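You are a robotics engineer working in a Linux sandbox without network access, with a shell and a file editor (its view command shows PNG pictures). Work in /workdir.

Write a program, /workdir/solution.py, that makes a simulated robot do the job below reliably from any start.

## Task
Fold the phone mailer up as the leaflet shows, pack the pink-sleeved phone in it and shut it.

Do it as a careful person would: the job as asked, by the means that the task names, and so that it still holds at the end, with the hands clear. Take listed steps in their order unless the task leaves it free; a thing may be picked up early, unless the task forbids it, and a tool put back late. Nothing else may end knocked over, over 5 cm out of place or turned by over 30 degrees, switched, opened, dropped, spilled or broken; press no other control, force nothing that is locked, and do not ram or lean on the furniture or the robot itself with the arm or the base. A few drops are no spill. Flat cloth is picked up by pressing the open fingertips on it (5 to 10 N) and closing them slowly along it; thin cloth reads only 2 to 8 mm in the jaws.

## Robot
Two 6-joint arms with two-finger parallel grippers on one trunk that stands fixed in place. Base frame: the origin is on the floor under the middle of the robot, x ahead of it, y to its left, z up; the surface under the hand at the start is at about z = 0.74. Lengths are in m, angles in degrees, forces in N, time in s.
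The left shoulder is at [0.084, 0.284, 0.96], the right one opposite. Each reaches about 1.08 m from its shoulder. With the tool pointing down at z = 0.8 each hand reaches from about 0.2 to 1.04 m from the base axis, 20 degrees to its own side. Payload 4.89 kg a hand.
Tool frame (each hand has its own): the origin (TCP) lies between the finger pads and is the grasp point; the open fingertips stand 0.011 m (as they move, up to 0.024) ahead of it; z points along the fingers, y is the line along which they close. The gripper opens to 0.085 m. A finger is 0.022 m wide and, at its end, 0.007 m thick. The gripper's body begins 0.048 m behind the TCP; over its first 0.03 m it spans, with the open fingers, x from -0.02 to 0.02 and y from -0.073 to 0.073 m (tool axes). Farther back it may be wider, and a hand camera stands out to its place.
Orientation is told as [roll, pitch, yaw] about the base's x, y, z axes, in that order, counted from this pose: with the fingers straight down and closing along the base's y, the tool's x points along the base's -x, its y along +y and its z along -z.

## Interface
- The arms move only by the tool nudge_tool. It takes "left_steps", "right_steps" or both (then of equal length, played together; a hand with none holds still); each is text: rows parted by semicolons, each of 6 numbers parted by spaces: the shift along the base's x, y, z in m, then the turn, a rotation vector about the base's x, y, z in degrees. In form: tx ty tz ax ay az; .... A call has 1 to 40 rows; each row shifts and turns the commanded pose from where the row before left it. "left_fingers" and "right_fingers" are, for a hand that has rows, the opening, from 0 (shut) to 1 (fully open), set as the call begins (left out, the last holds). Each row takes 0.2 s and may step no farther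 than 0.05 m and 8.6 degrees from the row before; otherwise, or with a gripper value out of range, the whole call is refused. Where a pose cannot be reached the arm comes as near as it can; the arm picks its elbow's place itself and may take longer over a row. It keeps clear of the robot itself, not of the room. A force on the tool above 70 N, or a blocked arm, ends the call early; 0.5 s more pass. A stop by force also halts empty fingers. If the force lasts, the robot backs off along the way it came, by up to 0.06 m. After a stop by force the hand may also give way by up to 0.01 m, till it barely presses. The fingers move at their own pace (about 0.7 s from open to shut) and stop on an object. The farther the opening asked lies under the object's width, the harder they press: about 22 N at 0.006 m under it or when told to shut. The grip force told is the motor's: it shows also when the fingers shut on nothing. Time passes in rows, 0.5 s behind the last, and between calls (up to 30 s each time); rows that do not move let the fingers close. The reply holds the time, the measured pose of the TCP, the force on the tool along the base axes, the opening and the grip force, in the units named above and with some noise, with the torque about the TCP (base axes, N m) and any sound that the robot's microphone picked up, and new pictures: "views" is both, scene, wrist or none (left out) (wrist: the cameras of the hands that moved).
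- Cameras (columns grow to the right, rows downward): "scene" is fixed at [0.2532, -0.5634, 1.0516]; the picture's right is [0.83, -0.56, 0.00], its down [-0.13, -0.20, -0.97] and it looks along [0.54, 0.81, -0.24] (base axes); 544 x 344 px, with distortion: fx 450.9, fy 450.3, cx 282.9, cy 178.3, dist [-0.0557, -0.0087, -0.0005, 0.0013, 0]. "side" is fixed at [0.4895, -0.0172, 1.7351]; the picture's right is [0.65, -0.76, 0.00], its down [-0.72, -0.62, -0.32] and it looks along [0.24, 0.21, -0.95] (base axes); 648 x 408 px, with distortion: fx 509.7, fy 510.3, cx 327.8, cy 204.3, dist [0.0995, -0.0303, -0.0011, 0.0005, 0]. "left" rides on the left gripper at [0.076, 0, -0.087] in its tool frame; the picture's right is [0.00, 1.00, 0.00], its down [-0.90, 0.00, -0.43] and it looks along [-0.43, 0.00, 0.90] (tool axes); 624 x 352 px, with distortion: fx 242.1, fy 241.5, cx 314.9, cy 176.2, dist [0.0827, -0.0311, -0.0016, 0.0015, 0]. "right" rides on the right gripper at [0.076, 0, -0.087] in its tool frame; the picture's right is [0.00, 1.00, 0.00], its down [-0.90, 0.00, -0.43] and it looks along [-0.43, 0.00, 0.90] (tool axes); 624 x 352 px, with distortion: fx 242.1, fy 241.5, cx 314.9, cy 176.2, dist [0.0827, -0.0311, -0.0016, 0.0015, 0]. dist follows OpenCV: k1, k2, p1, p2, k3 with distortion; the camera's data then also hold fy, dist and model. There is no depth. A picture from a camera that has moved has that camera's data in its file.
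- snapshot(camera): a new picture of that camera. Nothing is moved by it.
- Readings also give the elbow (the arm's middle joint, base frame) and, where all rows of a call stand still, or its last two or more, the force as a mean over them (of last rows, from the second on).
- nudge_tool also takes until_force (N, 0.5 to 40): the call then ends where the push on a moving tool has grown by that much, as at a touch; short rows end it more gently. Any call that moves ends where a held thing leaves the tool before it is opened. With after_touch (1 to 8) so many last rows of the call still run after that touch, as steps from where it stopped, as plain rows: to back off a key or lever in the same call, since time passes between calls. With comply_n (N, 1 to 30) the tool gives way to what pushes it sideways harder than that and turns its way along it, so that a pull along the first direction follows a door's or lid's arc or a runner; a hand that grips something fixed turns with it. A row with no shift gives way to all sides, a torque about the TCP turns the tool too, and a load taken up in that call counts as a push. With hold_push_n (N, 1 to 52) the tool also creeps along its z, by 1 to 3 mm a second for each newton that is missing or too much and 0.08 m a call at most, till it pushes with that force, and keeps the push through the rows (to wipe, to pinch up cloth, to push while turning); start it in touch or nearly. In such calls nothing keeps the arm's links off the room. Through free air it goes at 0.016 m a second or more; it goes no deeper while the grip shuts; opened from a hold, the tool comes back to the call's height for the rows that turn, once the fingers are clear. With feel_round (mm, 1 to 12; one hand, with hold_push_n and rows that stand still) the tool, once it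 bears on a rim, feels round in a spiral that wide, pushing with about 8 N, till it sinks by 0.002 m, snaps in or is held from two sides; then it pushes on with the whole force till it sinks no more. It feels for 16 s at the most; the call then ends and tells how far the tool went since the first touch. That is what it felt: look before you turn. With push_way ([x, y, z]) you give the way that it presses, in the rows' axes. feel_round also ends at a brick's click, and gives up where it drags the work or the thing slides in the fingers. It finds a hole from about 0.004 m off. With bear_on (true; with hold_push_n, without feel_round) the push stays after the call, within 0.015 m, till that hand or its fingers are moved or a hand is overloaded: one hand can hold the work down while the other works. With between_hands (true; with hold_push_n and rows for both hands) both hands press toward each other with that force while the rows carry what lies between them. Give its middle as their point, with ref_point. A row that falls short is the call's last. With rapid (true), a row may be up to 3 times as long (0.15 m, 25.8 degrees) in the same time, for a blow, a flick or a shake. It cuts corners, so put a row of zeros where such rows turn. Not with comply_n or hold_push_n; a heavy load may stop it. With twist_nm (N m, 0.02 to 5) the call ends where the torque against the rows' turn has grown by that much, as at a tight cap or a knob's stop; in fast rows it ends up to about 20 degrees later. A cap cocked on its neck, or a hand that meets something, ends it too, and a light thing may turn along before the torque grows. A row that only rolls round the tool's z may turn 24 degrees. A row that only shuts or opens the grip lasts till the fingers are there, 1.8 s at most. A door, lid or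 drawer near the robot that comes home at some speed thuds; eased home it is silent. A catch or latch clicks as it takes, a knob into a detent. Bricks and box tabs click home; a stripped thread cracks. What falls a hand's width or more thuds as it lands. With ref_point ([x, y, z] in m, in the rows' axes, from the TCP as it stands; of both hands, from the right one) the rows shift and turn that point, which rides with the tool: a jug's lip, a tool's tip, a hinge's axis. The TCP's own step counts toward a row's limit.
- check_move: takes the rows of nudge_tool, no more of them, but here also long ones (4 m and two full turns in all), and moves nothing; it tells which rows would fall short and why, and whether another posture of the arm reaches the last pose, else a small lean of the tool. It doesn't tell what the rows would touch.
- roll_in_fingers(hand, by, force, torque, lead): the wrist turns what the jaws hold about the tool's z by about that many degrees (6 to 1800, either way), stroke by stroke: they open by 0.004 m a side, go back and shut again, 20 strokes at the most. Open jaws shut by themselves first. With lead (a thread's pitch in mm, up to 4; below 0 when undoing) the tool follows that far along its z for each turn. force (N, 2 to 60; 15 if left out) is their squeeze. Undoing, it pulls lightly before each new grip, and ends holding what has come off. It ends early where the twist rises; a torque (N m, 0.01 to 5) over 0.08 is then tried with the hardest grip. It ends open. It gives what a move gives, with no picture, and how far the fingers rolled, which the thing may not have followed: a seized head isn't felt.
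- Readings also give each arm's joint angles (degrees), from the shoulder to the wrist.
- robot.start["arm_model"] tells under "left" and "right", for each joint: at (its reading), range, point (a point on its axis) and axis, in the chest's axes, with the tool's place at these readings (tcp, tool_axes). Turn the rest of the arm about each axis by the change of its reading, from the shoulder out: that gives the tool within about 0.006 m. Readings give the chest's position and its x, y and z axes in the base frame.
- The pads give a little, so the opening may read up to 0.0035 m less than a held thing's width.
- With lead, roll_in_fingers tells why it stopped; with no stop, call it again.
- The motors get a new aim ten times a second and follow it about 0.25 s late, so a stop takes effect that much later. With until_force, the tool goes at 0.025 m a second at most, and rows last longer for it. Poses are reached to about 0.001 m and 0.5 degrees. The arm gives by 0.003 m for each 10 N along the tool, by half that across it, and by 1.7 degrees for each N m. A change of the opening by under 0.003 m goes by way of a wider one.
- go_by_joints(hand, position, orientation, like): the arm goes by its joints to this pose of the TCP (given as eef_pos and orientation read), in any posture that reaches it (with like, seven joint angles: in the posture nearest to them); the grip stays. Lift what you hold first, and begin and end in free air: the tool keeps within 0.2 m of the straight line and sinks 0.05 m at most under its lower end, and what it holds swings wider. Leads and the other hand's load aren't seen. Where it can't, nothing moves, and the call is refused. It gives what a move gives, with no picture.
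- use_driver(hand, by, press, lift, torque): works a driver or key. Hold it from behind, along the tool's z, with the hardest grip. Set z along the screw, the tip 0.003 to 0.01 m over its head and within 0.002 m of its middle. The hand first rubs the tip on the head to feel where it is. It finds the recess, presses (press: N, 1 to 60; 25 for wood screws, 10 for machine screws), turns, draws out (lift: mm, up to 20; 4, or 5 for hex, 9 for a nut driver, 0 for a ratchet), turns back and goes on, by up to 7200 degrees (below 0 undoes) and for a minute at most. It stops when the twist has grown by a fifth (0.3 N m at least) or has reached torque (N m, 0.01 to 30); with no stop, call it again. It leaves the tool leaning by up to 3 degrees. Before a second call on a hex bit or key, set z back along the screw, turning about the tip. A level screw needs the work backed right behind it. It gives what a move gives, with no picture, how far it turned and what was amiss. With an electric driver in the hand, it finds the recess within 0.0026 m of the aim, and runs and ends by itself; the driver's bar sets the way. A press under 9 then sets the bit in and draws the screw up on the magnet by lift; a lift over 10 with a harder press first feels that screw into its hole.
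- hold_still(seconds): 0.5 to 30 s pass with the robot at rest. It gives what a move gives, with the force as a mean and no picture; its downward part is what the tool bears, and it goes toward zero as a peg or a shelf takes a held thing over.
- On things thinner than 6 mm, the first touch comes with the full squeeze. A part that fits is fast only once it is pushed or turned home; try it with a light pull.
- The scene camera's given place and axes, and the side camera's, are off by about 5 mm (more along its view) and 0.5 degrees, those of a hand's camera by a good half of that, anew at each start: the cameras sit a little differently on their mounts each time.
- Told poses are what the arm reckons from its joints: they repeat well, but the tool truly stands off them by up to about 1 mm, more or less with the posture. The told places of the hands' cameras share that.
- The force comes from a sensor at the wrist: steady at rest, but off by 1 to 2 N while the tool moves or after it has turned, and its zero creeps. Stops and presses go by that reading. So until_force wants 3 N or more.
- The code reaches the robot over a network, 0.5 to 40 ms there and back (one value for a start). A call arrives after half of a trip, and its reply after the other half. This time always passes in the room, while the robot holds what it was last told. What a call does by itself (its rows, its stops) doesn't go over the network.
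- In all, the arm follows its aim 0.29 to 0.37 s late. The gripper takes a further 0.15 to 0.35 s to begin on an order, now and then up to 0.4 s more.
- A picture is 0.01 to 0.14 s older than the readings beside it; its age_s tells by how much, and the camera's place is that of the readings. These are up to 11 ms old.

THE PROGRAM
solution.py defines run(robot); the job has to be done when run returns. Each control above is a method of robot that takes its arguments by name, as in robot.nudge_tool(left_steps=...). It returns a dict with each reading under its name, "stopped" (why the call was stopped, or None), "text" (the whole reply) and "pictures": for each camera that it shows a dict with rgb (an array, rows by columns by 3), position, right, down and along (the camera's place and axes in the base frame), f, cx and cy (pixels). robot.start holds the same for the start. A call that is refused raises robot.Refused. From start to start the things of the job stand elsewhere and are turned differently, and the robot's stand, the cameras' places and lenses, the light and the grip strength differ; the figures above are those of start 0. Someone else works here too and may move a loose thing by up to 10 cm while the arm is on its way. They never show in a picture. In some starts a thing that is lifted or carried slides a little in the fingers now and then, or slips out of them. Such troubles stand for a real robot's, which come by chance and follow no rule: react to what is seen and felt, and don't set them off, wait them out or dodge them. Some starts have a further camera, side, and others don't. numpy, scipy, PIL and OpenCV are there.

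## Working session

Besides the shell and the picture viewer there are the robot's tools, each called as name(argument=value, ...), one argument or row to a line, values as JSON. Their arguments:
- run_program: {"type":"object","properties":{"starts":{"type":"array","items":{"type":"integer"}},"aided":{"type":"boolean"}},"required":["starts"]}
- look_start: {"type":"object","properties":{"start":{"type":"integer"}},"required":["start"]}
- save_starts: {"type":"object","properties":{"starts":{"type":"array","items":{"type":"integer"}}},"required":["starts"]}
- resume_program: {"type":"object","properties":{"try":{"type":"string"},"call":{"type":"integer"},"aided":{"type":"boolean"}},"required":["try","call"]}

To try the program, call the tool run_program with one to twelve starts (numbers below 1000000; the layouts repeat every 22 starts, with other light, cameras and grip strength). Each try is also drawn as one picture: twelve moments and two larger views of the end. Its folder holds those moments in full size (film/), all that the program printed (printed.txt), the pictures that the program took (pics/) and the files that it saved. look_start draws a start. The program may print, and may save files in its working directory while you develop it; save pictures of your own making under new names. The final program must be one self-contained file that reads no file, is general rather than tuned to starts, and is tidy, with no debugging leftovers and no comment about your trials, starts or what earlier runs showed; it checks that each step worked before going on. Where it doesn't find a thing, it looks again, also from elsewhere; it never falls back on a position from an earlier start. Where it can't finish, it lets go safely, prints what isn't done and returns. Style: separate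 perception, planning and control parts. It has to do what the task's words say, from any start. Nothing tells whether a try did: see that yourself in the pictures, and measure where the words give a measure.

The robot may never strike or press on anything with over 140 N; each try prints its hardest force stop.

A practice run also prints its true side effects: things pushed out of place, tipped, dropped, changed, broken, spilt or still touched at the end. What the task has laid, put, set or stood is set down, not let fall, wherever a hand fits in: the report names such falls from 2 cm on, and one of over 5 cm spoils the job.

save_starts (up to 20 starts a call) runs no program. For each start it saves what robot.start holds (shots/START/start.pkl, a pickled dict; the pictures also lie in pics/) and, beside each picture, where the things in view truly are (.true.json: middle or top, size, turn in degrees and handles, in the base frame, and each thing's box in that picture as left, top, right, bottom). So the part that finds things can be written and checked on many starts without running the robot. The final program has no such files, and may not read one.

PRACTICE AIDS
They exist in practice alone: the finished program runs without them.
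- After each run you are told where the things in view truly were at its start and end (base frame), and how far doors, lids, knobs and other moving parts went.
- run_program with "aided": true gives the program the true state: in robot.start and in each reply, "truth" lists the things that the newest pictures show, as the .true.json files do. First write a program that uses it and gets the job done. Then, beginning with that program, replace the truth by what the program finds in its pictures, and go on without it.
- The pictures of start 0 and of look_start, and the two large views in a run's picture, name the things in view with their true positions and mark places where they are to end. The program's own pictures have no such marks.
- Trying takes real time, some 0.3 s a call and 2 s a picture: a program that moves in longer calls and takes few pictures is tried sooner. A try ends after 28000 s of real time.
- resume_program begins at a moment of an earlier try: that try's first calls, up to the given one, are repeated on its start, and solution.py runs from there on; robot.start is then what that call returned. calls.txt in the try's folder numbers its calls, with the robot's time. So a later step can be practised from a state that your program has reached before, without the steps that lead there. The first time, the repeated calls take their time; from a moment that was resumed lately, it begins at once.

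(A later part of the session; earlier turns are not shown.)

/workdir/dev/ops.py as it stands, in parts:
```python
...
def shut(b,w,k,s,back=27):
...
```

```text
truly, at the start (base frame, m): phone mailer middle [0.742, 0.014, 0.741], turned -109.0 degrees; pink-sleeved phone middle [0.818, 0.293, 0.75], turned -158.0 degrees; phone mailer inside top [0.746, 0.012, 0.743], turned -109.0 degrees; phone mailer right inner wall middle [0.679, -0.165, 0.741], turned to 0.0 degrees (shut 90.0, open 0.0); phone mailer right wall top middle [0.689, -0.137, 0.741], turned to 0.0 degrees (shut 90.0, open 0.0); phone mailer right front ear middle [0.621, -0.077, 0.741], turned to -0.0 degrees (shut 90.0, open 0.0); phone mailer right outer wall middle [0.699, -0.109, 0.741], turned to -0.0 degrees (shut 90.0, open 0.0); phone mailer right back ear middle [0.78, -0.133, 0.741], turned to 0.0 degrees (shut 90.0, open 0.0); phone mailer left front ear middle [0.704, 0.16, 0.741], turned to -0.0 degrees (shut 90.0, open 0.0); phone mailer front wall middle [0.661, 0.042, 0.741], turned to 0.0 degrees (shut 90.0, open 0.0); phone mailer left inner wall middle [0.805, 0.192, 0.741], turned to 0.0 degrees (shut 90.0, open 0.0); phone mailer right lid wing middle [0.866, -0.148, 0.741], turned to 0.0 degrees (shut 90.0, open 0.0); phone mailer left wall top middle [0.795, 0.164, 0.741], turned to 0.0 degrees (shut 90.0, open 0.0); phone mailer left outer wall middle [0.785, 0.136, 0.741], turned to -0.0 degrees (shut 90.0, open 0.0); phone mailer back wall middle [0.823, -0.015, 0.741], turned to -0.0 degrees (shut 90.0, open 0.0); phone mailer lid middle [0.902, -0.043, 0.741], turned to -0.0 degrees (shut 90.0, open 0.0)
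truly, at the end (base frame, m): phone mailer middle [0.659, -0.059, 0.741], turned -93.0 degrees; phone mailer right wall top middle [0.655, -0.159, 0.795], turned to 89.2 degrees (shut 90.0, open 0.0); phone mailer tuck flap middle [0.603, -0.056, 0.772], turned to 91.0 degrees (shut 90.0, open 0.0); phone mailer front wall middle [0.6, -0.056, 0.768], turned to 88.3 degrees (shut 90.0, open 0.0); phone mailer right lid wing middle [0.654, -0.147, 0.776], turned to 100.5 degrees (shut 90.0, open 0.0); phone mailer right outer wall middle [0.655, -0.162, 0.768], turned to 89.5 degrees (shut 90.0, open 0.0); phone mailer right inner wall middle [0.655, -0.155, 0.769], turned to 90.1 degrees (shut 90.0, open 0.0); phone mailer lid middle [0.66, -0.059, 0.795], turned to 88.4 degrees (shut 90.0, open 0.0); phone mailer left front ear middle [0.63, 0.043, 0.768], turned to 89.5 degrees (shut 90.0, open 0.0); phone mailer left wall top middle [0.664, 0.041, 0.795], turned to 87.8 degrees (shut 90.0, open 0.0); phone mailer left lid wing middle [0.662, 0.029, 0.776], turned to 100.5 degrees (shut 90.0, open 0.0); phone mailer left outer wall middle [0.664, 0.044, 0.768], turned to 89.5 degrees (shut 90.0, open 0.0); phone mailer left inner wall middle [0.664, 0.037, 0.769], turned to 91.4 degrees (shut 90.0, open 0.0); phone mailer back wall middle [0.718, -0.062, 0.768], turned to 91.4 degrees (shut 90.0, open 0.0)
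truly, parts that move: phone mailer right inner wall turns from 90 (shut) to 0 (open) degrees: 0 at the start, 0 to 109.9 on the way, 90.1 at the end; phone mailer right wall top turns from 90 (shut) to 0 (open) degrees: 0 at the start, -0.3 to 98.8 on the way, 89.2 at the end; phone mailer right front ear turns from 90 (shut) to 0 (open) degrees: -0 at the start, -36.9 to 162.3 on the way, 89.9 at the end; phone mailer right outer wall turns from 90 (shut) to 0 (open) degrees: -0 at the start, -0.1 to 90.7 on the way, 89.5 at the end; phone mailer right back ear turns from 90 (shut) to 0 (open) degrees: 0 at the start, -49.9 to 161.2 on the way, 89.9 at the end; phone mailer left front ear turns from 90 (shut) to 0 (open) degrees: -0 at the start, -36.9 to 163.1 on the way, 89.5 at the end; phone mailer front wall turns from 90 (shut) to 0 (open) degrees: 0 at the start, 0 to 148.7 on the way, 88.3 at the end; phone mailer left inner wall turns from 90 (shut) to 0 (open) degrees: 0 at the start, 0 to 108.6 on the way, 91.4 at the end
plan r+1 (653.2 -60.2 270.2)
calib [111, 110, 103, 118, 112, 97, 117, 119] z 740.1 l(-0.3 -2.6 -4.8 0.2 -0.2 0.4) r(2.3 1.2 -0.5 0.4 0.1 0.1)
2@10 within reach err(0.6 -1.2 -0.0) 
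3@62 back wall err(0.5 -1.8 0.6) BW=88 LBE=-30 L=-25 RBE=-27
4@92 front wall err(0.6 0.0 -0.1) FW=89 LFE=-19 RFE=-19
5@122 two ears err(0.2 -0.1 0.1) RBE=96 RFE=96
7@159 two ears err(1.1 -0.4 0.2) BW=87 LBE=96 LFE=97
   !!225 heard: click, click
8@192 side wall err(1.1 -0.4 0.2) LBE=90 LFE=90 LIW=91 LOW=89 LWT=88
   !!276 heard: click, click
10@231 side wall err(-0.0 -0.3 0.1) RBE=90 RFE=90 RIW=90 ROW=89 RWT=89
11@279 the lid err(-0.2 0.2 0.1) L=-22 RLW=101
13@299 the lid err(1.1 -0.7 0.1) LLW=101
14@330 tuck flap err(1.3 -0.7 0.1) BW=84
   phone left True (814.6 295.0 740.1) (-3.4 2.0 -0.2)
   in box (0.5 -3.8 3.0) 0.1
15@338 the phone err(1.6 -0.7 0.2) TF=44
16@359 the lid err(-0.0 0.3 0.2) BW=91 L=88 TF=91
DONE t=782

start 36: the program ran to its end; ended at 826 s after 416 calls; force stops 0; side effects: none; picture: runs/050_start36/film.png
truly, at the start (base frame, m): phone mailer middle [0.738, 0.037, 0.741], turned -88.0 degrees; pink-sleeved phone middle [0.75, 0.34, 0.75], turned 159.0 degrees; phone mailer inside top [0.742, 0.038, 0.743], turned -88.0 degrees; phone mailer right front ear middle [0.658, -0.091, 0.741], turned to -0.0 degrees (shut 90.0, open 0.0); phone mailer front wall middle [0.652, 0.034, 0.741], turned to 0.0 degrees (shut 90.0, open 0.0); phone mailer right outer wall middle [0.742, -0.092, 0.741], turned to -0.0 degrees (shut 90.0, open 0.0); phone mailer right wall top middle [0.743, -0.122, 0.741], turned to 0.0 degrees (shut 90.0, open 0.0); phone mailer left inner wall middle [0.731, 0.227, 0.741], turned to 0.0 degrees (shut 90.0, open 0.0); phone mailer right inner wall middle [0.744, -0.152, 0.741], turned to 0.0 degrees (shut 90.0, open 0.0); phone mailer left wall top middle [0.732, 0.197, 0.741], turned to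 0.0 degrees (shut 90.0, open 0.0); phone mailer left front ear middle [0.649, 0.16, 0.741], turned to -0.0 degrees (shut 90.0, open 0.0); phone mailer left outer wall middle [0.733, 0.167, 0.741], turned to -0.0 degrees (shut 90.0, open 0.0); phone mailer right back ear middle [0.826, -0.085, 0.741], turned to 0.0 degrees (shut 90.0, open 0.0); phone mailer left back ear middle [0.817, 0.166, 0.741], turned to 0.0 degrees (shut 90.0, open 0.0); phone mailer back wall middle [0.823, 0.041, 0.741], turned to -0.0 degrees (shut 90.0, open 0.0)
truly, at the end (base frame, m): phone mailer middle [0.659, 0.015, 0.741], turned -91.0 degrees; pink-sleeved phone middle [0.657, 0.016, 0.753], turned 179.0 degrees; phone mailer inside top [0.663, 0.015, 0.743], turned -91.0 degrees; phone mailer left wall top middle [0.66, 0.115, 0.795], turned to 89.0 degrees (shut 90.0, open 0.0); phone mailer right wall top middle [0.658, -0.085, 0.795], turned to 88.1 degrees (shut 90.0, open 0.0); phone mailer tuck flap middle [0.602, 0.016, 0.773], turned to 91.6 degrees (shut 90.0, open 0.0); phone mailer front wall middle [0.599, 0.016, 0.768], turned to 89.1 degrees (shut 90.0, open 0.0); phone mailer left lid wing middle [0.658, 0.103, 0.776], turned to 100.4 degrees (shut 90.0, open 0.0); phone mailer left outer wall middle [0.66, 0.119, 0.768], turned to 89.5 degrees (shut 90.0, open 0.0); phone mailer right lid wing middle [0.656, -0.073, 0.776], turned to 100.5 degrees (shut 90.0, open 0.0); phone mailer right outer wall middle [0.658, -0.089, 0.768], turned to 89.5 degrees (shut 90.0, open 0.0); phone mailer right inner wall middle [0.658, -0.081, 0.769], turned to 91.1 degrees (shut 90.0, open 0.0); phone mailer lid middle [0.659, 0.015, 0.795], turned to 87.9 degrees (shut 90.0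, open 0.0); phone mailer right back ear middle [0.69, -0.086, 0.766], turned to 89.5 degrees (shut 90.0, open 0.0); phone mailer back wall middle [0.717, 0.014, 0.768], turned to 91.4 degrees (shut 90.0, open 0.0)
truly, parts that move: phone mailer right front ear turns from 90 (shut) to 0 (open) degrees: -0 at the start, -41.5 to 161.3 on the way, 89.5 at the end; phone mailer front wall turns from 90 (shut) to 0 (open) degrees: 0 at the start, 0 to 149.9 on the way, 89.1 at the end; phone mailer right outer wall turns from 90 (shut) to 0 (open) degrees: -0 at the start, -0.1 to 90.9 on the way, 89.5 at the end; phone mailer right wall top turns from 90 (shut) to 0 (open) degrees: 0 at the start, 0 to 99 on the way, 88.1 at the end; phone mailer left inner wall turns from 90 (shut) to 0 (open) degrees: 0 at the start, 0 to 110.7 on the way, 90.3 at the end; phone mailer right inner wall turns from 90 (shut) to 0 (open) degrees: 0 at the start, 0 to 108.6 on the way, 91.1 at the end; phone mailer left wall top turns from 90 (shut) to 0 (open) degrees: 0 at the start, -0.2 to 98.9 on the way, 89 at the end; phone mailer left front ear turns from 90 (shut) to 0 (open) degrees: -0 at the start, -41.5 to 160.2 on the way, 89.9 at the end
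plan l-1 (651.8 10.6 269.6)
calib [95, 103, 103, 85, 96, 84, 90, 103] z 739.6 r(2.1 -1.5 4.2 0.5 0.1 0.2) l(2.9 -1.5 1.9 0.2 0.1 0.1)
2@10 within reach err(0.6 -0.2 0.2) 
3@70 back wall err(-0.1 -0.6 -0.1) BW=88 LBE=-27 L=-25 RBE=-30
4@99 front wall err(-0.9 0.8 0.2) FW=90 LFE=-22 RFE=-22
5@129 two ears err(0.5 0.1 -0.0) LBE=97 LFE=94
7@167 two ears err(0.6 -0.4 0.0) RBE=97 RFE=96
   !!232 heard: click, click
8@200 side wall err(-0.0 -0.6 -0.2) RBE=90 RFE=90 RIW=91 ROW=89 RWT=88
   !!299 heard: click, click
10@238 side wall err(0.6 -0.2 -0.0) LBE=90 LFE=90 LIW=90 LOW=89 LWT=89
11@302 the lid err(1.0 -0.3 0.2) BW=87 LLW=101 L=-22
13@322 the lid err(-2.1 0.6 0.1) RLW=101
14@353 tuck flap err(-2.3 -0.3 -0.2) BW=84
   phone left True (748.8 342.5 739.6) (-1.2 2.5 0.4)
   in box (-1.0 -1.3 3.0) -1.1
15@361 the phone err(-2.8 0.4 -0.1) TF=44
16@383 the lid err(0.6 -0.2 -0.0) BW=91 L=88 TF=92
DONE t=822

start 37: the program ran to its end; ended at 801 s after 396 calls; force stops 0; side effects: none; picture: runs/050_start37/film.png
truly, at the start (base frame, m): phone mailer middle [0.722, -0.026, 0.741], turned -77.0 degrees; pink-sleeved phone middle [0.868, 0.244, 0.75], turned -118.0 degrees; phone mailer inside top [0.726, -0.025, 0.743], turned -77.0 degrees; phone mailer right front ear middle [0.669, -0.168, 0.741], turned to -0.0 degrees (shut 90.0, open 0.0); phone mailer right inner wall middle [0.766, -0.21, 0.741], turned to 0.0 degrees (shut 90.0, open 0.0); phone mailer right wall top middle [0.759, -0.181, 0.741], turned to 0.0 degrees (shut 90.0, open 0.0); phone mailer right outer wall middle [0.752, -0.152, 0.741], turned to -0.0 degrees (shut 90.0, open 0.0); phone mailer left inner wall middle [0.678, 0.158, 0.741], turned to 0.0 degrees (shut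 90.0, open 0.0); phone mailer left wall top middle [0.685, 0.13, 0.741], turned to 0.0 degrees (shut 90.0, open 0.0); phone mailer right back ear middle [0.833, -0.129, 0.741], turned to 0.0 degrees (shut 90.0, open 0.0); phone mailer front wall middle [0.639, -0.045, 0.741], turned to 0.0 degrees (shut 90.0, open 0.0); phone mailer left back ear middle [0.775, 0.116, 0.741], turned to 0.0 degrees (shut 90.0, open 0.0); phone mailer left outer wall middle [0.692, 0.101, 0.741], turned to -0.0 degrees (shut 90.0, open 0.0); phone mailer left lid wing middle [0.863, 0.122, 0.741], turned to 0.0 degrees (shut 90.0, open 0.0); phone mailer left front ear middle [0.611, 0.077, 0.741], turned to -0.0 degrees (shut 90.0, open 0.0); phone mailer back wall middle [0.805, -0.006, 0.741], turned to -0.0 degrees (shut 90.0, open 0.0)
truly, at the end (base frame, m): phone mailer middle [0.677, -0.048, 0.741], turned -81.0 degrees; pink-sleeved phone middle [0.675, -0.051, 0.753], turned -171.0 degrees; phone mailer inside top [0.681, -0.047, 0.743], turned -81.0 degrees; phone mailer right front ear middle [0.657, -0.152, 0.769], turned to 89.5 degrees (shut 90.0, open 0.0); phone mailer tuck flap middle [0.621, -0.056, 0.772], turned to 90.9 degrees (shut 90.0, open 0.0); phone mailer front wall middle [0.617, -0.057, 0.768], turned to 85.8 degrees (shut 90.0, open 0.0); phone mailer right wall top middle [0.692, -0.147, 0.795], turned to 86.8 degrees (shut 90.0, open 0.0); phone mailer right lid wing middle [0.689, -0.135, 0.776], turned to 101.1 degrees (shut 90.0, open 0.0); phone mailer left wall top middle [0.662, 0.051, 0.795], turned to 86.2 degrees (shut 90.0, open 0.0); phone mailer right outer wall middle [0.692, -0.15, 0.768], turned to 89.5 degrees (shut 90.0, open 0.0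); phone mailer right inner wall middle [0.691, -0.143, 0.769], turned to 92.4 degrees (shut 90.0, open 0.0); phone mailer lid middle [0.677, -0.048, 0.795], turned to 88.1 degrees (shut 90.0, open 0.0); phone mailer left outer wall middle [0.661, 0.054, 0.768], turned to 89.5 degrees (shut 90.0, open 0.0); phone mailer left lid wing middle [0.662, 0.039, 0.776], turned to 100.4 degrees (shut 90.0, open 0.0); phone mailer left inner wall middle [0.662, 0.047, 0.769], turned to 93.0 degrees (shut 90.0, open 0.0); phone mailer right back ear middle [0.724, -0.142, 0.766], turned to 89.5 degrees (shut 90.0, open 0.0)
truly, parts that move: phone mailer right front ear turns from 90 (shut) to 0 (open) degrees: -0 at the start, -27.9 to 158.9 on the way, 89.5 at the end; phone mailer right inner wall turns from 90 (shut) to 0 (open) degrees: 0 at the start, 0 to 108.9 on the way, 92.4 at the end; phone mailer right wall top turns from 90 (shut) to 0 (open) degrees: 0 at the start, -0.9 to 97.8 on the way, 86.8 at the end; phone mailer right outer wall turns from 90 (shut) to 0 (open) degrees: -0 at the start, -0.1 to 92 on the way, 89.5 at the end; phone mailer left inner wall turns from 90 (shut) to 0 (open) degrees: 0 at the start, 0 to 110.2 on the way, 93 at the end; phone mailer left wall top turns from 90 (shut) to 0 (open) degrees: 0 at the start, -0.3 to 97.8 on the way, 86.2 at the end; phone mailer right back ear turns from 90 (shut) to 0 (open) degrees: 0 at the start, -53.5 to 162.8 on the way, 89.5 at the end; phone mailer front wall turns from 90 (shut) to 0 (open) degrees: 0 at the start, 0 to 146.6 on the way, 85.8 at the end
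plan l-1 (651.1 -55.2 280.1)
calib [107, 99, 99, 96, 83, 89, 88, 102] z 741.2 r(3.0 1.7 -2.0 0.0 0.3 0.1) l(-0.7 3.1 -4.3 0.4 0.1 -0.3)
2@11 within reach err(0.0 0.1 -0.1) 
3@63 back wall err(-0.4 -0.4 -0.5) BW=88 LBE=-28 L=-25 RBE=-29
4@93 front wall err(-0.1 0.1 0.1) FW=88 LFE=-13 RFE=-13
5@124 two ears err(0.6 1.2 0.2) FW=86 LBE=98 LFE=94
7@162 two ears err(-0.2 1.3 -0.3) BW=86 FW=84 RBE=97 RFE=95
   !!227 heard: click, click
8@195 side wall err(-0.4 1.2 -0.3) FW=86 RBE=90 RFE=90 RIW=92 ROW=89 RWT=87
   !!277 heard: click, click
10@233 side wall err(1.5 0.8 0.3) LBE=90 LFE=90 LIW=93 LOW=89 LWT=86
11@282 the lid err(1.7 1.0 0.1) LLW=101 L=-21
13@302 the lid err(-1.7 1.4 0.1) BW=87 RLW=101
14@333 tuck flap err(-1.9 1.0 -0.5) BW=84 L=-19
   phone left True (865.4 246.3 741.2) (-2.6 2.3 -0.3)
   in box (0.7 -2.3 3.0) -1.0
15@341 the phone err(-1.5 1.1 -0.3) TF=45
16@363 the lid err(-0.5 1.9 -0.1) BW=91 L=88 TF=91
DONE t=798

start 38: the program ran to its end; ended at 846 s after 432 calls; force stops 0; side effects: none; picture: runs/050_start38/film.png
truly, at the start (base frame, m): phone mailer middle [0.765, -0.033, 0.741], turned -116.0 degrees; pink-sleeved phone middle [0.781, 0.383, 0.75], turned -30.0 degrees; phone mailer inside top [0.768, -0.034, 0.743], turned -116.0 degrees; phone mailer right front ear middle [0.634, -0.108, 0.741], turned to -0.0 degrees (shut 90.0, open 0.0); phone mailer right wall top middle [0.694, -0.176, 0.741], turned to 0.0 degrees (shut 90.0, open 0.0); phone mailer right inner wall middle [0.681, -0.202, 0.741], turned to 0.0 degrees (shut 90.0, open 0.0); phone mailer right outer wall middle [0.707, -0.149, 0.741], turned to -0.0 degrees (shut 90.0, open 0.0); phone mailer front wall middle [0.688, 0.005, 0.741], turned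 to 0.0 degrees (shut 90.0, open 0.0); phone mailer right back ear middle [0.785, -0.183, 0.741], turned to 0.0 degrees (shut 90.0, open 0.0); phone mailer back wall middle [0.842, -0.07, 0.741], turned to -0.0 degrees (shut 90.0, open 0.0); phone mailer left front ear middle [0.745, 0.117, 0.741], turned to -0.0 degrees (shut 90.0, open 0.0); phone mailer right lid wing middle [0.869, -0.208, 0.741], turned to 0.0 degrees (shut 90.0, open 0.0); phone mailer left outer wall middle [0.822, 0.084, 0.741], turned to -0.0 degrees (shut 90.0, open 0.0)
truly, at the end (base frame, m): phone mailer middle [0.694, 0.04, 0.741], turned -92.0 degrees; pink-sleeved phone middle [0.692, 0.045, 0.753], turned -2.0 degrees; phone mailer inside top [0.698, 0.04, 0.743], turned -92.0 degrees; phone mailer left wall top middle [0.698, 0.14, 0.795], turned to 89.5 degrees (shut 90.0, open 0.0); phone mailer front wall middle [0.634, 0.042, 0.768], turned to 88.8 degrees (shut 90.0, open 0.0); phone mailer tuck flap middle [0.637, 0.042, 0.77], turned to 90.4 degrees (shut 90.0, open 0.0); phone mailer left lid wing middle [0.696, 0.128, 0.775], turned to 100.5 degrees (shut 90.0, open 0.0); phone mailer left outer wall middle [0.698, 0.143, 0.768], turned to 89.5 degrees (shut 90.0, open 0.0); phone mailer left inner wall middle [0.697, 0.136, 0.769], turned to 89.7 degrees (shut 90.0, open 0.0); phone mailer right wall top middle [0.69, -0.06, 0.794], turned to 90.6 degrees (shut 90.0, open 0.0); phone mailer lid middle [0.694, 0.04, 0.794], turned to 89.2 degrees (shut 90.0, open 0.0); phone mailer right outer wall middle [0.689, -0.064, 0.768], turned to 89.5 degrees (shut 90.0, open 0.0); phone mailer right lid wing middle [0.689, -0.048, 0.775], turned to 100.5 degrees (shut 90.0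, open 0.0); phone mailer right inner wall middle [0.69, -0.056, 0.768], turned to 88.6 degrees (shut 90.0, open 0.0); phone mailer right back ear middle [0.722, -0.061, 0.766], turned to 89.5 degrees (shut 90.0, open 0.0)
truly, parts that move: phone mailer right front ear turns from 90 (shut) to 0 (open) degrees: -0 at the start, -37.4 to 163.4 on the way, 89.5 at the end; phone mailer right wall top turns from 90 (shut) to 0 (open) degrees: 0 at the start, 0 to 98.4 on the way, 90.6 at the end; phone mailer right inner wall turns from 90 (shut) to 0 (open) degrees: 0 at the start, 0 to 99.3 on the way, 88.6 at the end; phone mailer right outer wall turns from 90 (shut) to 0 (open) degrees: -0 at the start, -0.1 to 90.9 on the way, 89.5 at the end; phone mailer front wall turns from 90 (shut) to 0 (open) degrees: 0 at the start, -0.2 to 148.8 on the way, 88.8 at the end; phone mailer right back ear turns from 90 (shut) to 0 (open) degrees: 0 at the start, -54.8 to 161.3 on the way, 89.5 at the end; phone mailer back wall turns from 90 (shut) to 0 (open) degrees: -0 at the start, -0 to 153.5 on the way, 91.4 at the end; phone mailer left front ear turns from 90 (shut) to 0 (open) degrees: -0 at the start, -37.4 to 162.6 on the way, 90 at the end
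plan l-1 (678.4 40.6 269.6)
calib [92, 102, 72, 109, 89, 82, 53, 94] z 739.6 r(-1.9 -2.2 1.4 0.1 0.2 0.2) l(-0.9 0.9 0.5 0.4 -0.0 0.1)
2@11 within reach err(0.7 -0.4 0.1) 
3@97 back wall err(0.9 -0.7 0.2) BW=89 LBE=-28 L=-22 RBE=-30
4@126 front wall err(0.4 -0.0 0.3) FW=89 LFE=-19 RFE=-19
5@156 two ears err(0.9 -0.1 -0.1) BW=86 LBE=96 LFE=97
7@194 two ears err(0.0 -0.3 -0.0) RBE=96 RFE=97
   !!254 heard: click, click
8@227 side wall err(1.7 -1.3 -0.1) RBE=90 RFE=90 RIW=88 ROW=89 RWT=91
   !!306 heard: click, click
10@267 side wall err(0.0 -1.1 0.2) LBE=90 LFE=90 LIW=90 LOW=89 LWT=89
11@318 the lid err(0.2 -1.3 -0.0) BW=88 LLW=101
13@338 the lid err(-2.1 -0.3 -0.2) RLW=101
14@369 tuck flap err(-2.4 -0.3 -0.1) BW=84 L=-18
   phone left True (777.5 380.6 739.6) (-3.5 -2.4 -0.5)
   in box (0.4 -0.0 3.0) -0.1
15@377 the phone err(-2.2 -0.3 -0.2) TF=44
16@399 the lid err(0.9 0.2 -0.1) BW=91 L=89 TF=90
DONE t=841

start 39: the program ran to its end; ended at 837 s after 419 calls; force stops 0; side effects: none; picture: runs/050_start39/film.png
truly, at the start (base frame, m): phone mailer middle [0.719, 0.006, 0.741], turned -80.0 degrees; pink-sleeved phone middle [0.782, 0.346, 0.75], turned 81.0 degrees; phone mailer inside top [0.723, 0.007, 0.743], turned -80.0 degrees; phone mailer right front ear middle [0.659, -0.132, 0.741], turned to -0.0 degrees (shut 90.0, open 0.0); phone mailer left inner wall middle [0.686, 0.193, 0.741], turned to 0.0 degrees (shut 90.0, open 0.0); phone mailer right inner wall middle [0.753, -0.18, 0.741], turned to 0.0 degrees (shut 90.0, open 0.0); phone mailer right wall top middle [0.747, -0.151, 0.741], turned to 0.0 degrees (shut 90.0, open 0.0); phone mailer right outer wall middle [0.742, -0.122, 0.741], turned to -0.0 degrees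 (shut 90.0, open 0.0); phone mailer left wall top middle [0.691, 0.164, 0.741], turned to 0.0 degrees (shut 90.0, open 0.0); phone mailer front wall middle [0.635, -0.009, 0.741], turned to 0.0 degrees (shut 90.0, open 0.0); phone mailer left outer wall middle [0.696, 0.134, 0.741], turned to -0.0 degrees (shut 90.0, open 0.0); phone mailer left front ear middle [0.614, 0.115, 0.741], turned to -0.0 degrees (shut 90.0, open 0.0); phone mailer right back ear middle [0.824, -0.103, 0.741], turned to 0.0 degrees (shut 90.0, open 0.0); phone mailer left back ear middle [0.78, 0.145, 0.741], turned to 0.0 degrees (shut 90.0, open 0.0)
truly, at the end (base frame, m): phone mailer middle [0.668, 0.017, 0.741], turned -92.0 degrees; pink-sleeved phone middle [0.667, 0.024, 0.753], turned -2.0 degrees; phone mailer inside top [0.672, 0.017, 0.743], turned -92.0 degrees; phone mailer left wall top middle [0.672, 0.117, 0.795], turned to 87.1 degrees (shut 90.0, open 0.0); phone mailer right wall top middle [0.665, -0.083, 0.795], turned to 87.6 degrees (shut 90.0, open 0.0); phone mailer tuck flap middle [0.612, 0.019, 0.771], turned to 90.8 degrees (shut 90.0, open 0.0); phone mailer front wall middle [0.609, 0.019, 0.768], turned to 88.9 degrees (shut 90.0, open 0.0); phone mailer left lid wing middle [0.67, 0.106, 0.775], turned to 100.4 degrees (shut 90.0, open 0.0); phone mailer left outer wall middle [0.672, 0.121, 0.768], turned to 89.5 degrees (shut 90.0, open 0.0); phone mailer left inner wall middle [0.671, 0.114, 0.769], turned to 92.1 degrees (shut 90.0, open 0.0); phone mailer right lid wing middle [0.664, -0.071, 0.775], turned to 100.5 degrees (shut 90.0, open 0.0); phone mailer right outer wall middle [0.664, -0.086, 0.768], turned to 89.5 degrees (shut 90.0, open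 0.0); phone mailer right inner wall middle [0.665, -0.079, 0.769], turned to 91.6 degrees (shut 90.0, open 0.0); phone mailer lid middle [0.668, 0.017, 0.794], turned to 88.7 degrees (shut 90.0, open 0.0); phone mailer right back ear middle [0.697, -0.084, 0.766], turned to 89.5 degrees (shut 90.0, open 0.0); phone mailer back wall middle [0.726, 0.015, 0.768], turned to 91.4 degrees (shut 90.0, open 0.0)
truly, parts that move: phone mailer right front ear turns from 90 (shut) to 0 (open) degrees: -0 at the start, -44.8 to 161.6 on the way, 89.5 at the end; phone mailer left inner wall turns from 90 (shut) to 0 (open) degrees: 0 at the start, 0 to 111 on the way, 92.1 at the end; phone mailer right inner wall turns from 90 (shut) to 0 (open) degrees: 0 at the start, 0 to 109.5 on the way, 91.6 at the end; phone mailer right wall top turns from 90 (shut) to 0 (open) degrees: 0 at the start, 0 to 98.6 on the way, 87.6 at the end; phone mailer right outer wall turns from 90 (shut) to 0 (open) degrees: -0 at the start, -0 to 90.9 on the way, 89.5 at the end; phone mailer left wall top turns from 90 (shut) to 0 (open) degrees: 0 at the start, -0.3 to 99 on the way, 87.1 at the end; phone mailer front wall turns from 90 (shut) to 0 (open) degrees: 0 at the start, 0 to 150.7 on the way, 88.9 at the end; phone mailer left outer wall turns from 90 (shut) to 0 (open) degrees: -0 at the start, -0.1 to 90.8 on the way, 89.5 at the end
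plan l-1 (654.0 20.2 269.8)
calib [94, 106, 102, 89, 98, 96, 84, 104] z 739.8 r(-0.7 -2.1 -2.5 0.7 0.2 -0.1) l(-0.9 -1.2 -0.3 0.4 -0.1 0.4)
2@10 within reach err(0.6 -0.3 0.0) 
3@71 back wall err(0.1 -0.4 -0.2) BW=88 LBE=-27 L=-25 RBE=-30
4@101 front wall err(-0.3 1.0 0.3) FW=90 LFE=-24 RFE=-24
5@130 two ears err(-0.3 1.1 0.1) FW=88 LBE=98 LFE=95
7@168 two ears err(-0.4 1.2 -0.3) FW=90 RBE=97 RFE=96
   !!234 heard: click, click
8@201 side wall err(-1.4 0.8 -0.3) RBE=90 RFE=90 RIW=92 ROW=90 RWT=88
   !!301 heard: click, click
10@240 side wall err(-0.0 1.6 0.2) LBE=90 LFE=90 LIW=92 LOW=90 LWT=87
11@304 the lid err(-0.0 1.5 0.3) LLW=101 L=-24
13@324 the lid err(-2.9 1.4 -0.6) RLW=101
14@355 tuck flap err(-2.9 1.4 -0.6) BW=84 L=-22
   phone left True (785.8 345.5 739.8) (3.8 -0.5 -0.1)
   in box (0.0 -1.9 3.0) -0.0
15@363 the phone err(-2.9 1.2 -0.7) TF=45
16@385 the lid err(-2.0 2.0 -0.3) BW=91 FW=89 L=89 TF=91
DONE t=833

start 40: the program ran to its end; ended at 810 s after 419 calls; force stops 0; side effects: none; picture: runs/050_start40/film.png
truly, at the start (base frame, m): phone mailer middle [0.766, 0.121, 0.741], turned -65.0 degrees; pink-sleeved phone middle [0.847, 0.35, 0.75], turned 137.0 degrees; phone mailer inside top [0.77, 0.123, 0.743], turned -65.0 degrees; phone mailer left inner wall middle [0.685, 0.292, 0.741], turned to 0.0 degrees (shut 90.0, open 0.0); phone mailer right front ear middle [0.744, -0.029, 0.741], turned to -0.0 degrees (shut 90.0, open 0.0); phone mailer left wall top middle [0.697, 0.265, 0.741], turned to 0.0 degrees (shut 90.0, open 0.0); phone mailer left outer wall middle [0.71, 0.238, 0.741], turned to -0.0 degrees (shut 90.0, open 0.0); phone mailer left front ear middle [0.636, 0.198, 0.741], turned to -0.0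 degrees (shut 90.0, open 0.0); phone mailer front wall middle [0.689, 0.084, 0.741], turned to 0.0 degrees (shut 90.0, open 0.0); phone mailer right inner wall middle [0.847, -0.05, 0.741], turned to 0.0 degrees (shut 90.0, open 0.0); phone mailer right wall top middle [0.835, -0.023, 0.741], turned to 0.0 degrees (shut 90.0, open 0.0); phone mailer left back ear middle [0.788, 0.271, 0.741], turned to 0.0 degrees (shut 90.0, open 0.0); phone mailer right outer wall middle [0.822, 0.004, 0.741], turned to -0.0 degrees (shut 90.0, open 0.0); phone mailer left lid wing middle [0.873, 0.295, 0.741], turned to 0.0 degrees (shut 90.0, open 0.0); phone mailer right back ear middle [0.896, 0.044, 0.741], turned to 0.0 degrees (shut 90.0, open 0.0)
truly, at the end (base frame, m): phone mailer middle [0.672, 0.061, 0.741], turned -89.0 degrees; pink-sleeved phone middle [0.669, 0.067, 0.753], turned 0.0 degrees; phone mailer inside top [0.676, 0.061, 0.743], turned -89.0 degrees; phone mailer left wall top middle [0.67, 0.162, 0.795], turned to 88.4 degrees (shut 90.0, open 0.0); phone mailer front wall middle [0.612, 0.061, 0.768], turned to 87.8 degrees (shut 90.0, open 0.0); phone mailer tuck flap middle [0.615, 0.061, 0.77], turned to 90.2 degrees (shut 90.0, open 0.0); phone mailer left lid wing middle [0.669, 0.15, 0.775], turned to 100.3 degrees (shut 90.0, open 0.0); phone mailer left outer wall middle [0.67, 0.165, 0.768], turned to 89.5 degrees (shut 90.0, open 0.0); phone mailer left inner wall middle [0.671, 0.158, 0.769], turned to 90.8 degrees (shut 90.0, open 0.0); phone mailer lid middle [0.672, 0.061, 0.794], turned to 89.3 degrees (shut 90.0, open 0.0); phone mailer left back ear middle [0.703, 0.162, 0.766], turned to 89.5 degrees (shut 90.0, open 0.0); phone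 mailer right wall top middle [0.673, -0.039, 0.795], turned to 87.0 degrees (shut 90.0, open 0.0); phone mailer right outer wall middle [0.673, -0.042, 0.768], turned to 89.5 degrees (shut 90.0, open 0.0); phone mailer right inner wall middle [0.673, -0.035, 0.769], turned to 92.2 degrees (shut 90.0, open 0.0); phone mailer back wall middle [0.73, 0.062, 0.768], turned to 91.4 degrees (shut 90.0, open 0.0)
truly, parts that move: phone mailer left inner wall turns from 90 (shut) to 0 (open) degrees: 0 at the start, 0 to 109.9 on the way, 90.8 at the end; phone mailer right front ear turns from 90 (shut) to 0 (open) degrees: -0 at the start, -31.7 to 161.3 on the way, 89.5 at the end; phone mailer left wall top turns from 90 (shut) to 0 (open) degrees: 0 at the start, 0 to 98 on the way, 88.4 at the end; phone mailer left outer wall turns from 90 (shut) to 0 (open) degrees: -0 at the start, -0 to 90.8 on the way, 89.5 at the end; phone mailer left front ear turns from 90 (shut) to 0 (open) degrees: -0 at the start, -31.7 to 158.8 on the way, 89.6 at the end; phone mailer front wall turns from 90 (shut) to 0 (open) degrees: 0 at the start, 0 to 147.6 on the way, 87.8 at the end; phone mailer right inner wall turns from 90 (shut) to 0 (open) degrees: 0 at the start, 0 to 110 on the way, 92.2 at the end; phone mailer right wall top turns from 90 (shut) to 0 (open) degrees: 0 at the start, 0 to 99 on the way, 87 at the end
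plan l-1 (650.1 64.8 270.1)
   phone left True (844.5 352.5 740.0) (-2.5 2.5 -2.0)
calib [96, 106, 98, 85, 68, 81, 50, 85] z 739.9 r(0.7 -3.2 1.5 0.4 0.4 -0.1) l(0.6 -0.7 1.0 0.7 0.1 -0.4)
2@23 within reach err(2.0 -0.7 -0.0) 
3@85 back wall err(0.8 -1.2 -0.9) BW=88 LBE=-28 L=-24 RBE=-30
4@114 front wall err(-0.6 -0.9 -0.0) FW=88 LFE=-16 RFE=-16
5@144 two ears err(0.4 0.2 -0.2) LBE=97 LFE=94
7@182 two ears err(1.8 1.0 -0.5) BW=86 RBE=96 RFE=96
   !!248 heard: click, click
8@215 side wall err(2.6 0.0 -0.5) RBE=90 RFE=90 RIW=92 ROW=89 RWT=87
   !!302 heard: click, click
10@254 side wall err(-0.2 -0.4 -0.1) LBE=90 LFE=90 LIW=91 LOW=89 LWT=88
11@305 the lid err(0.2 -0.3 -0.1) LLW=100 L=-21
13@325 the lid err(-1.2 0.2 -0.7) RLW=100
14@356 tuck flap err(-1.4 0.1 -0.8) BW=84
   phone left True (814.0 392.0 739.9) (3.0 0.0 0.0)
   in box (1.4 -2.2 3.0) -0.1
15@364 the phone err(-1.8 0.3 -0.6) TF=44
16@386 the lid err(-0.1 0.9 -0.3) BW=91 L=89 TF=90
DONE t=806

start 41: the program ran to its end; ended at 848 s after 417 calls; force stops 0; side effects: none; picture: runs/050_start41/film.png
truly, at the start (base frame, m): phone mailer middle [0.716, 0.064, 0.741], turned -65.0 degrees; pink-sleeved phone middle [0.769, 0.411, 0.75], turned 91.0 degrees; phone mailer inside top [0.719, 0.066, 0.743], turned -65.0 degrees; phone mailer right front ear middle [0.692, -0.085, 0.741], turned to -0.0 degrees (shut 90.0, open 0.0); phone mailer right inner wall middle [0.795, -0.108, 0.741], turned to 0.0 degrees (shut 90.0, open 0.0); phone mailer right wall top middle [0.782, -0.081, 0.741], turned to 0.0 degrees (shut 90.0, open 0.0); phone mailer right outer wall middle [0.77, -0.054, 0.741], turned to -0.0 degrees (shut 90.0, open 0.0); phone mailer front wall middle [0.638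, 0.029, 0.741], turned to 0.0 degrees (shut 90.0, open 0.0); phone mailer left inner wall middle [0.637, 0.236, 0.741], turned to 0.0 degrees (shut 90.0, open 0.0); phone mailer left wall top middle [0.649, 0.209, 0.741], turned to 0.0 degrees (shut 90.0, open 0.0); phone mailer right back ear middle [0.845, -0.015, 0.741], turned to 0.0 degrees (shut 90.0, open 0.0); phone mailer left back ear middle [0.74, 0.214, 0.741], turned to 0.0 degrees (shut 90.0, open 0.0); phone mailer left outer wall middle [0.661, 0.182, 0.741], turned to -0.0 degrees (shut 90.0, open 0.0); phone mailer left lid wing middle [0.825, 0.237, 0.741], turned to 0.0 degrees (shut 90.0, open 0.0); phone mailer left front ear middle [0.586, 0.143, 0.741], turned to -0.0 degrees (shut 90.0, open 0.0); phone mailer back wall middle [0.793, 0.1, 0.741], turned to -0.0 degrees (shut 90.0, open 0.0)
truly, at the end (base frame, m): phone mailer middle [0.672, 0.058, 0.741], turned -90.0 degrees; pink-sleeved phone middle [0.671, 0.06, 0.753], turned 179.0 degrees; phone mailer inside top [0.676, 0.058, 0.743], turned -90.0 degrees; phone mailer left wall top middle [0.672, 0.158, 0.795], turned to 88.7 degrees (shut 90.0, open 0.0); phone mailer tuck flap middle [0.616, 0.058, 0.771], turned to 91.0 degrees (shut 90.0, open 0.0); phone mailer front wall middle [0.613, 0.058, 0.768], turned to 88.7 degrees (shut 90.0, open 0.0); phone mailer left lid wing middle [0.671, 0.146, 0.776], turned to 101.0 degrees (shut 90.0, open 0.0); phone mailer left outer wall middle [0.672, 0.162, 0.768], turned to 89.5 degrees (shut 90.0, open 0.0); phone mailer left inner wall middle [0.672, 0.154, 0.769], turned to 90.5 degrees (shut 90.0, open 0.0); phone mailer lid middle [0.673, 0.058, 0.794], turned to 88.5 degrees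 (shut 90.0, open 0.0); phone mailer right wall top middle [0.672, -0.042, 0.795], turned to 88.6 degrees (shut 90.0, open 0.0); phone mailer right lid wing middle [0.671, -0.03, 0.776], turned to 101.0 degrees (shut 90.0, open 0.0); phone mailer right outer wall middle [0.672, -0.046, 0.768], turned to 89.5 degrees (shut 90.0, open 0.0); phone mailer right inner wall middle [0.672, -0.038, 0.769], turned to 90.7 degrees (shut 90.0, open 0.0); phone mailer back wall middle [0.731, 0.058, 0.768], turned to 91.4 degrees (shut 90.0, open 0.0)
truly, parts that move: phone mailer right front ear turns from 90 (shut) to 0 (open) degrees: -0 at the start, -36.9 to 164.2 on the way, 89.5 at the end; phone mailer right inner wall turns from 90 (shut) to 0 (open) degrees: 0 at the start, 0 to 102.7 on the way, 90.7 at the end; phone mailer right wall top turns from 90 (shut) to 0 (open) degrees: 0 at the start, 0 to 98.5 on the way, 88.6 at the end; phone mailer right outer wall turns from 90 (shut) to 0 (open) degrees: -0 at the start, -0 to 90.9 on the way, 89.5 at the end; phone mailer front wall turns from 90 (shut) to 0 (open) degrees: 0 at the start, 0 to 148.7 on the way, 88.7 at the end; phone mailer left inner wall turns from 90 (shut) to 0 (open) degrees: 0 at the start, 0 to 111.3 on the way, 90.5 at the end; phone mailer left wall top turns from 90 (shut) to 0 (open) degrees: 0 at the start, -0.3 to 98.8 on the way, 88.7 at the end; phone mailer right back ear turns from 90 (shut) to 0 (open) degrees: 0 at the start, -55.1 to 162.7 on the way, 89.5 at the end
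plan l-1 (655.0 59.7 270.2)
calib [95, 104, 110, 101, 89, 75, 96, 97] z 739.7 r(-1.9 -4.0 1.5 0.2 -0.2 -0.1) l(3.3 1.8 -5.7 0.5 -0.3 -0.2)
2@10 within reach err(-0.2 -1.4 -0.0) 
3@58 back wall err(-0.6 -0.6 -0.5) BW=88 LBE=-27 L=-25 RBE=-30
4@88 front wall err(-1.5 0.1 0.2) FW=89 LFE=-19 RFE=-19
5@118 two ears err(0.1 0.9 0.2) LBE=97 LFE=96
7@156 two ears err(-0.6 1.2 -0.5) RBE=96 RFE=98
   !!219 heard: click, click
8@189 side wall err(-0.4 1.2 -0.5) BW=87 RBE=90 RFE=90 RIW=91 ROW=89 RWT=89
   !!289 heard: click, click
10@228 side wall err(0.2 0.2 0.3) LBE=90 LFE=90 LIW=90 LOW=89 LWT=89
11@292 the lid err(0.0 0.3 -0.0) LLW=101 L=-22
13@312 the lid err(-3.0 1.0 -0.4) RLW=101
14@343 tuck flap err(-3.5 0.9 -0.5) BW=85
   phone left False (771.0 411.0 739.7) (2.0 0.0 -1.0)
   phone left True (768.9 405.6 739.7) (1.9 0.6 0.1)
   in box (-1.5 -2.9 3.0) 0.5
15@351 the phone err(-3.5 0.9 -0.5) TF=44
16@384 the lid err(-1.4 1.6 -0.2) BW=91 L=88 TF=91
DONE t=844

start 42: the program ran to its end; ended at 877 s after 434 calls; force stops 0; side effects: none; picture: runs/050_start42/film.png
truly, at the start (base frame, m): phone mailer middle [0.75, 0.047, 0.741], turned -71.0 degrees; pink-sleeved phone middle [0.863, 0.332, 0.75], turned 100.0 degrees; phone mailer inside top [0.754, 0.048, 0.743], turned -71.0 degrees; phone mailer right front ear middle [0.712, -0.099, 0.741], turned to -0.0 degrees (shut 90.0, open 0.0); phone mailer right inner wall middle [0.812, -0.132, 0.741], turned to 0.0 degrees (shut 90.0, open 0.0); phone mailer right wall top middle [0.802, -0.104, 0.741], turned to 0.0 degrees (shut 90.0, open 0.0); phone mailer right outer wall middle [0.793, -0.076, 0.741], turned to -0.0 degrees (shut 90.0, open 0.0); phone mailer left inner wall middle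 [0.688, 0.226, 0.741], turned to 0.0 degrees (shut 90.0, open 0.0); phone mailer left wall top middle [0.697, 0.198, 0.741], turned to 0.0 degrees (shut 90.0, open 0.0); phone mailer left front ear middle [0.629, 0.138, 0.741], turned to -0.0 degrees (shut 90.0, open 0.0); phone mailer left outer wall middle [0.707, 0.17, 0.741], turned to -0.0 degrees (shut 90.0, open 0.0); phone mailer right back ear middle [0.871, -0.044, 0.741], turned to 0.0 degrees (shut 90.0, open 0.0); phone mailer front wall middle [0.669, 0.019, 0.741], turned to 0.0 degrees (shut 90.0, open 0.0); phone mailer left back ear middle [0.788, 0.194, 0.741], turned to 0.0 degrees (shut 90.0, open 0.0); phone mailer back wall middle [0.831, 0.075, 0.741], turned to -0.0 degrees (shut 90.0, open 0.0); phone mailer right lid wing middle [0.948, -0.002, 0.741], turned to 0.0 degrees (shut 90.0, open 0.0)
truly, at the end (base frame, m): phone mailer middle [0.676, 0.025, 0.741], turned -91.0 degrees; pink-sleeved phone middle [0.675, 0.022, 0.753], turned 179.0 degrees; phone mailer inside top [0.68, 0.025, 0.743], turned -91.0 degrees; phone mailer left wall top middle [0.678, 0.125, 0.795], turned to 88.8 degrees (shut 90.0, open 0.0); phone mailer front wall middle [0.618, 0.026, 0.768], turned to 91.4 degrees (shut 90.0, open 0.0); phone mailer tuck flap middle [0.623, 0.026, 0.771], turned to 83.9 degrees (shut 90.0, open 0.0); phone mailer right wall top middle [0.674, -0.076, 0.795], turned to 88.9 degrees (shut 90.0, open 0.0); phone mailer left outer wall middle [0.678, 0.128, 0.768], turned to 89.5 degrees (shut 90.0, open 0.0); phone mailer left inner wall middle [0.678, 0.121, 0.769], turned to 90.4 degrees (shut 90.0, open 0.0); phone mailer left lid wing middle [0.682, 0.113, 0.775], turned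 to 100.2 degrees (shut 90.0, open 0.0); phone mailer right outer wall middle [0.674, -0.079, 0.768], turned to 89.5 degrees (shut 90.0, open 0.0); phone mailer right inner wall middle [0.674, -0.072, 0.769], turned to 90.3 degrees (shut 90.0, open 0.0); phone mailer lid middle [0.682, 0.024, 0.794], turned to 95.1 degrees (shut 90.0, open 0.0); phone mailer left back ear middle [0.713, 0.124, 0.769], turned to 89.5 degrees (shut 90.0, open 0.0)
truly, parts that move: phone mailer right front ear turns from 90 (shut) to 0 (open) degrees: -0 at the start, -37.2 to 160.1 on the way, 89.5 at the end; phone mailer right inner wall turns from 90 (shut) to 0 (open) degrees: 0 at the start, 0 to 109.4 on the way, 90.3 at the end; phone mailer right wall top turns from 90 (shut) to 0 (open) degrees: 0 at the start, -0.1 to 98.2 on the way, 88.9 at the end; phone mailer right outer wall turns from 90 (shut) to 0 (open) degrees: -0 at the start, -0.1 to 90.9 on the way, 89.5 at the end; phone mailer left inner wall turns from 90 (shut) to 0 (open) degrees: 0 at the start, 0 to 108.9 on the way, 90.4 at the end; phone mailer left wall top turns from 90 (shut) to 0 (open) degrees: 0 at the start, -0.8 to 98.2 on the way, 88.8 at the end; phone mailer left front ear turns from 90 (shut) to 0 (open) degrees: -0 at the start, -37.2 to 161.6 on the way, 89.7 at the end; phone mailer left outer wall turns from 90 (shut) to 0 (open) degrees: -0 at the start, -0.1 to 90.8 on the way, 89.5 at the end
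plan l-1 (663.0 30.1 269.9)
calib [113, 117, 131, 101, 99, 70, 67, 105] z 739.8 r(1.0 -0.1 3.1 0.4 -0.1 0.0) l(-4.2 -1.2 0.9 0.3 0.1 0.0)
2@10 within reach err(1.6 -0.5 0.1) 
3@69 back wall err(1.5 0.1 -0.6) BW=88 LBE=-28 L=-25 RBE=-30
4@99 front wall err(0.6 1.0 0.3) FW=89 LFE=-19 RFE=-19
5@129 two ears err(1.9 1.8 0.2) LBE=99 LFE=96
7@167 two ears err(1.2 1.7 -0.3) BW=86 RBE=97 RFE=96
   !!233 heard: click, click
8@200 side wall err(1.4 0.7 -0.4) RBE=90 RFE=90 RIW=90 ROW=89 RWT=89
   !!284 heard: click, click
10@239 side wall err(1.8 1.4 0.1) LBE=90 LFE=90 LIW=91 LOW=89 LWT=88
11@287 the lid err(1.7 1.3 0.2) LLW=100 L=-22
13@307 the lid err(-0.7 1.9 -0.0) RLW=101
14@338 tuck flap err(-0.7 1.9 -0.0) BW=84
   phone left True (865.9 332.7 739.8) (2.9 0.7 -1.0)
   in box (1.9 -0.5 3.0) -1.2
15@346 the phone err(-0.8 2.0 0.0) TF=45
16@368 the lid err(1.3 1.7 -0.5) FW=91 L=95 TF=84
DONE t=873
```

```bash
cd /workdir
sed -n '/^160 /,/^166 /p' runs/050_start55/log.txt; grep -n '^162' runs/050_start55/calls.txt | cut -c1-1500; grep -rh 'would mee' runs/050_start55/*.txt | cut -c1-600; echo; awk '/^# 16 /{p=1} p' runs/050_start42/log.txt | sed -n 10,26p;  echo; awk '/^# 16 /{p=1} p' runs/050_start41/log.txt | sed -n 10,26p; ls runs/050_start55
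```

```text
160 s err(0.7 0.1 -0.2)
161 n r(-159.5 -59.4 171.5) F(3.7 -2.9 0.8) o0 H(4.7 -0.8 25.9)
162 n r(-174.1 -107.9 96.4) F(3.1 -3.6 0.1) o0 H(-4.1 -0.5 5.1) BW=87 STOP stopped in row 4 (left hand): the force on the tool passed i
163 n l(34.5 -7.9 4.5) F(0.3 5.6 40.5) o0 H(2.8 -2.9 0.2)
164 n r(-112.3 -118.2 18.3) F(2.8 -3.2 0.0) o0 H(4.6 -0.6 26.0)
165 n r(-66.7 -38.7 14.3) F(2.1 -0.7 -0.9) o0 H(4.0 -0.8 26.1) LFE=158 FW=80
166 h r(-66.8 -38.7 14.4) F(1.7 -1.3 -0.3) o0 H(2.9 -2.3 25.9)
162:162 293.8 s nudge_tool
   !!162 right hand out of reach, approached as far as the arm can: row 3 (row 3: the arm would mee

377 n l(-107.3 -4.7 54.8) F(2.3 2.5 1.4) o0 H(-0.2 -0.1 -0.4)
378 n l(-106.6 -4.8 54.4) F(1.1 -2.3 19.5) o0 H(-0.4 -0.1 -0.4)
379 n l(-106.5 -4.7 54.3) F(1.4 0.6 25.8) o0 H(-0.6 0.1 -0.3)
380 n l(-106.3 -4.7 54.3) F(-1.0 1.2 27.8) o0 H(-0.5 -0.0 -0.5)
381 s err(1.7 1.4 -0.3)
382 s err(1.5 1.6 -0.3)
383 n r(160.4 -60.5 170.7) F(2.1 -0.9 -3.1) o46 H(-0.5 1.6 27.8) LFE=91
384 n r(-15.3 177.5 169.1) F(1.7 -1.4 -2.9) o46 H(-0.5 0.8 29.1)
385 n r(-14.3 -32.6 122.5) F(1.6 -0.8 -0.8) o47 H(-0.1 3.2 27.9) TF=59 L=49 BW=90
386 n r(-15.1 -24.9 71.9) F(1.3 -5.9 0.9) o47 H(-0.3 3.5 27.6) TF=117 L=67
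387 n r(-15.5 -36.4 73.2) F(2.7 -3.2 2.3) o51 H(0.3 2.3 -0.8) TF=94 FW=90 STOP stopped in row 5 (right hand): the held thing left the tool;
388 n l(-105.9 -4.5 54.8) F(1.0 2.8 -0.5) o0 H(1.6 -3.0 -1.0) TF=92 L=71 STOP stopped in row 3 (right hand): the held thing left the tool;
389 n l(-105.6 -3.7 54.1) F(-1.1 3.4 32.8) o0 H(2.8 -2.2 -2.0) TF=88
390 n r(-14.9 -52.8 47.6) F(2.5 -3.0 8.2) o48 H(-0.1 4.3 32.3) TF=59 L=86
391 h r(-14.9 -52.7 47.6) F(2.7 -2.9 8.1) o48 H(0.3 4.3 32.6)
392 n r(-14.1 -52.5 50.5) F(1.7 0.6 -2.1) o52 H(0.4 2.7 2.5) TF=62 L=84 STOP stopped in row 3 (right hand): the held thing left the tool;
393 n l(-105.4 -3.5 54.1) F(-0.4 4.7 30.0) o0 H(1.9 -0.2 -2.5)

393 n l(-107.2 -5.3 54.5) F(-5.3 -2.1 3.4) o0 H(0.8 0.3 0.1)
394 n l(-106.4 -5.3 53.7) F(-5.0 -7.8 25.5) o0 H(0.6 0.4 0.3)
395 n l(-106.2 -5.3 53.7) F(-7.1 -0.3 26.7) o0 H(0.9 0.6 -0.1)
396 n l(-106.1 -5.3 53.6) F(-5.4 -2.3 30.9) o0 H(1.0 0.3 0.0)
397 s err(-0.4 0.9 -0.3)
398 s err(-2.1 1.1 -0.2)
399 n r(159.7 -60.1 171.1) F(1.5 3.1 -1.1) o46 H(-5.2 -2.0 30.9)
400 n r(-15.2 178.4 169.1) F(1.7 3.7 -0.7) o46 H(-5.1 -1.8 30.9)
401 n r(-15.4 -32.4 123.3) F(2.0 4.1 1.0) o47 H(-5.6 -2.1 31.2) TF=56 L=48 BW=92
402 n r(-15.1 -25.7 70.5) F(1.2 -1.6 0.6) o48 H(-5.5 -1.2 30.4) TF=116 L=72
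403 n r(-14.8 -39.2 71.4) F(1.4 3.2 -1.8) o46 H(-5.0 -1.8 30.9) TF=100
404 n r(-15.0 -53.4 44.0) F(2.2 2.5 0.3) o47 H(-5.2 -1.8 30.7) TF=91 L=88
405 h r(-15.1 -53.3 43.6) F(2.3 3.0 -0.4) o47 H(-5.6 -1.1 30.8)
406 n r(-15.5 -53.5 51.0) F(1.3 3.4 -2.0) o46 H(-5.6 -1.2 30.9)
407 n r(-14.8 -54.1 119.5) F(1.2 2.9 -2.7) o46 H(-5.5 -1.3 30.6)
408 n r(160.4 -60.7 170.3) F(0.6 -0.2 -1.0) o0 H(-5.6 -1.2 30.6)
409 n l(-104.9 -5.1 65.6) F(-4.9 -0.4 -1.7) o0 H(0.5 -0.1 -0.4)
calls.txt
case0030.pkl
case0138.pkl
case0182.pkl
case0183.pkl
case0230.pkl
case0274.pkl
case0360.pkl
case0396.pkl
case0480.pkl
case0516.pkl
case0600.pkl
case0636.pkl
case0782.pkl
case0796.pkl
case0832.pkl
case1110.pkl
case1124.pkl
case1160.pkl
case1430.pkl
case1444.pkl
case1480.pkl
case1642.pkl
case1724.pkl
case1760.pkl
case1828.pkl
film
film.png
log.txt
pics
printed.txt
solution.py
states.pkl
```

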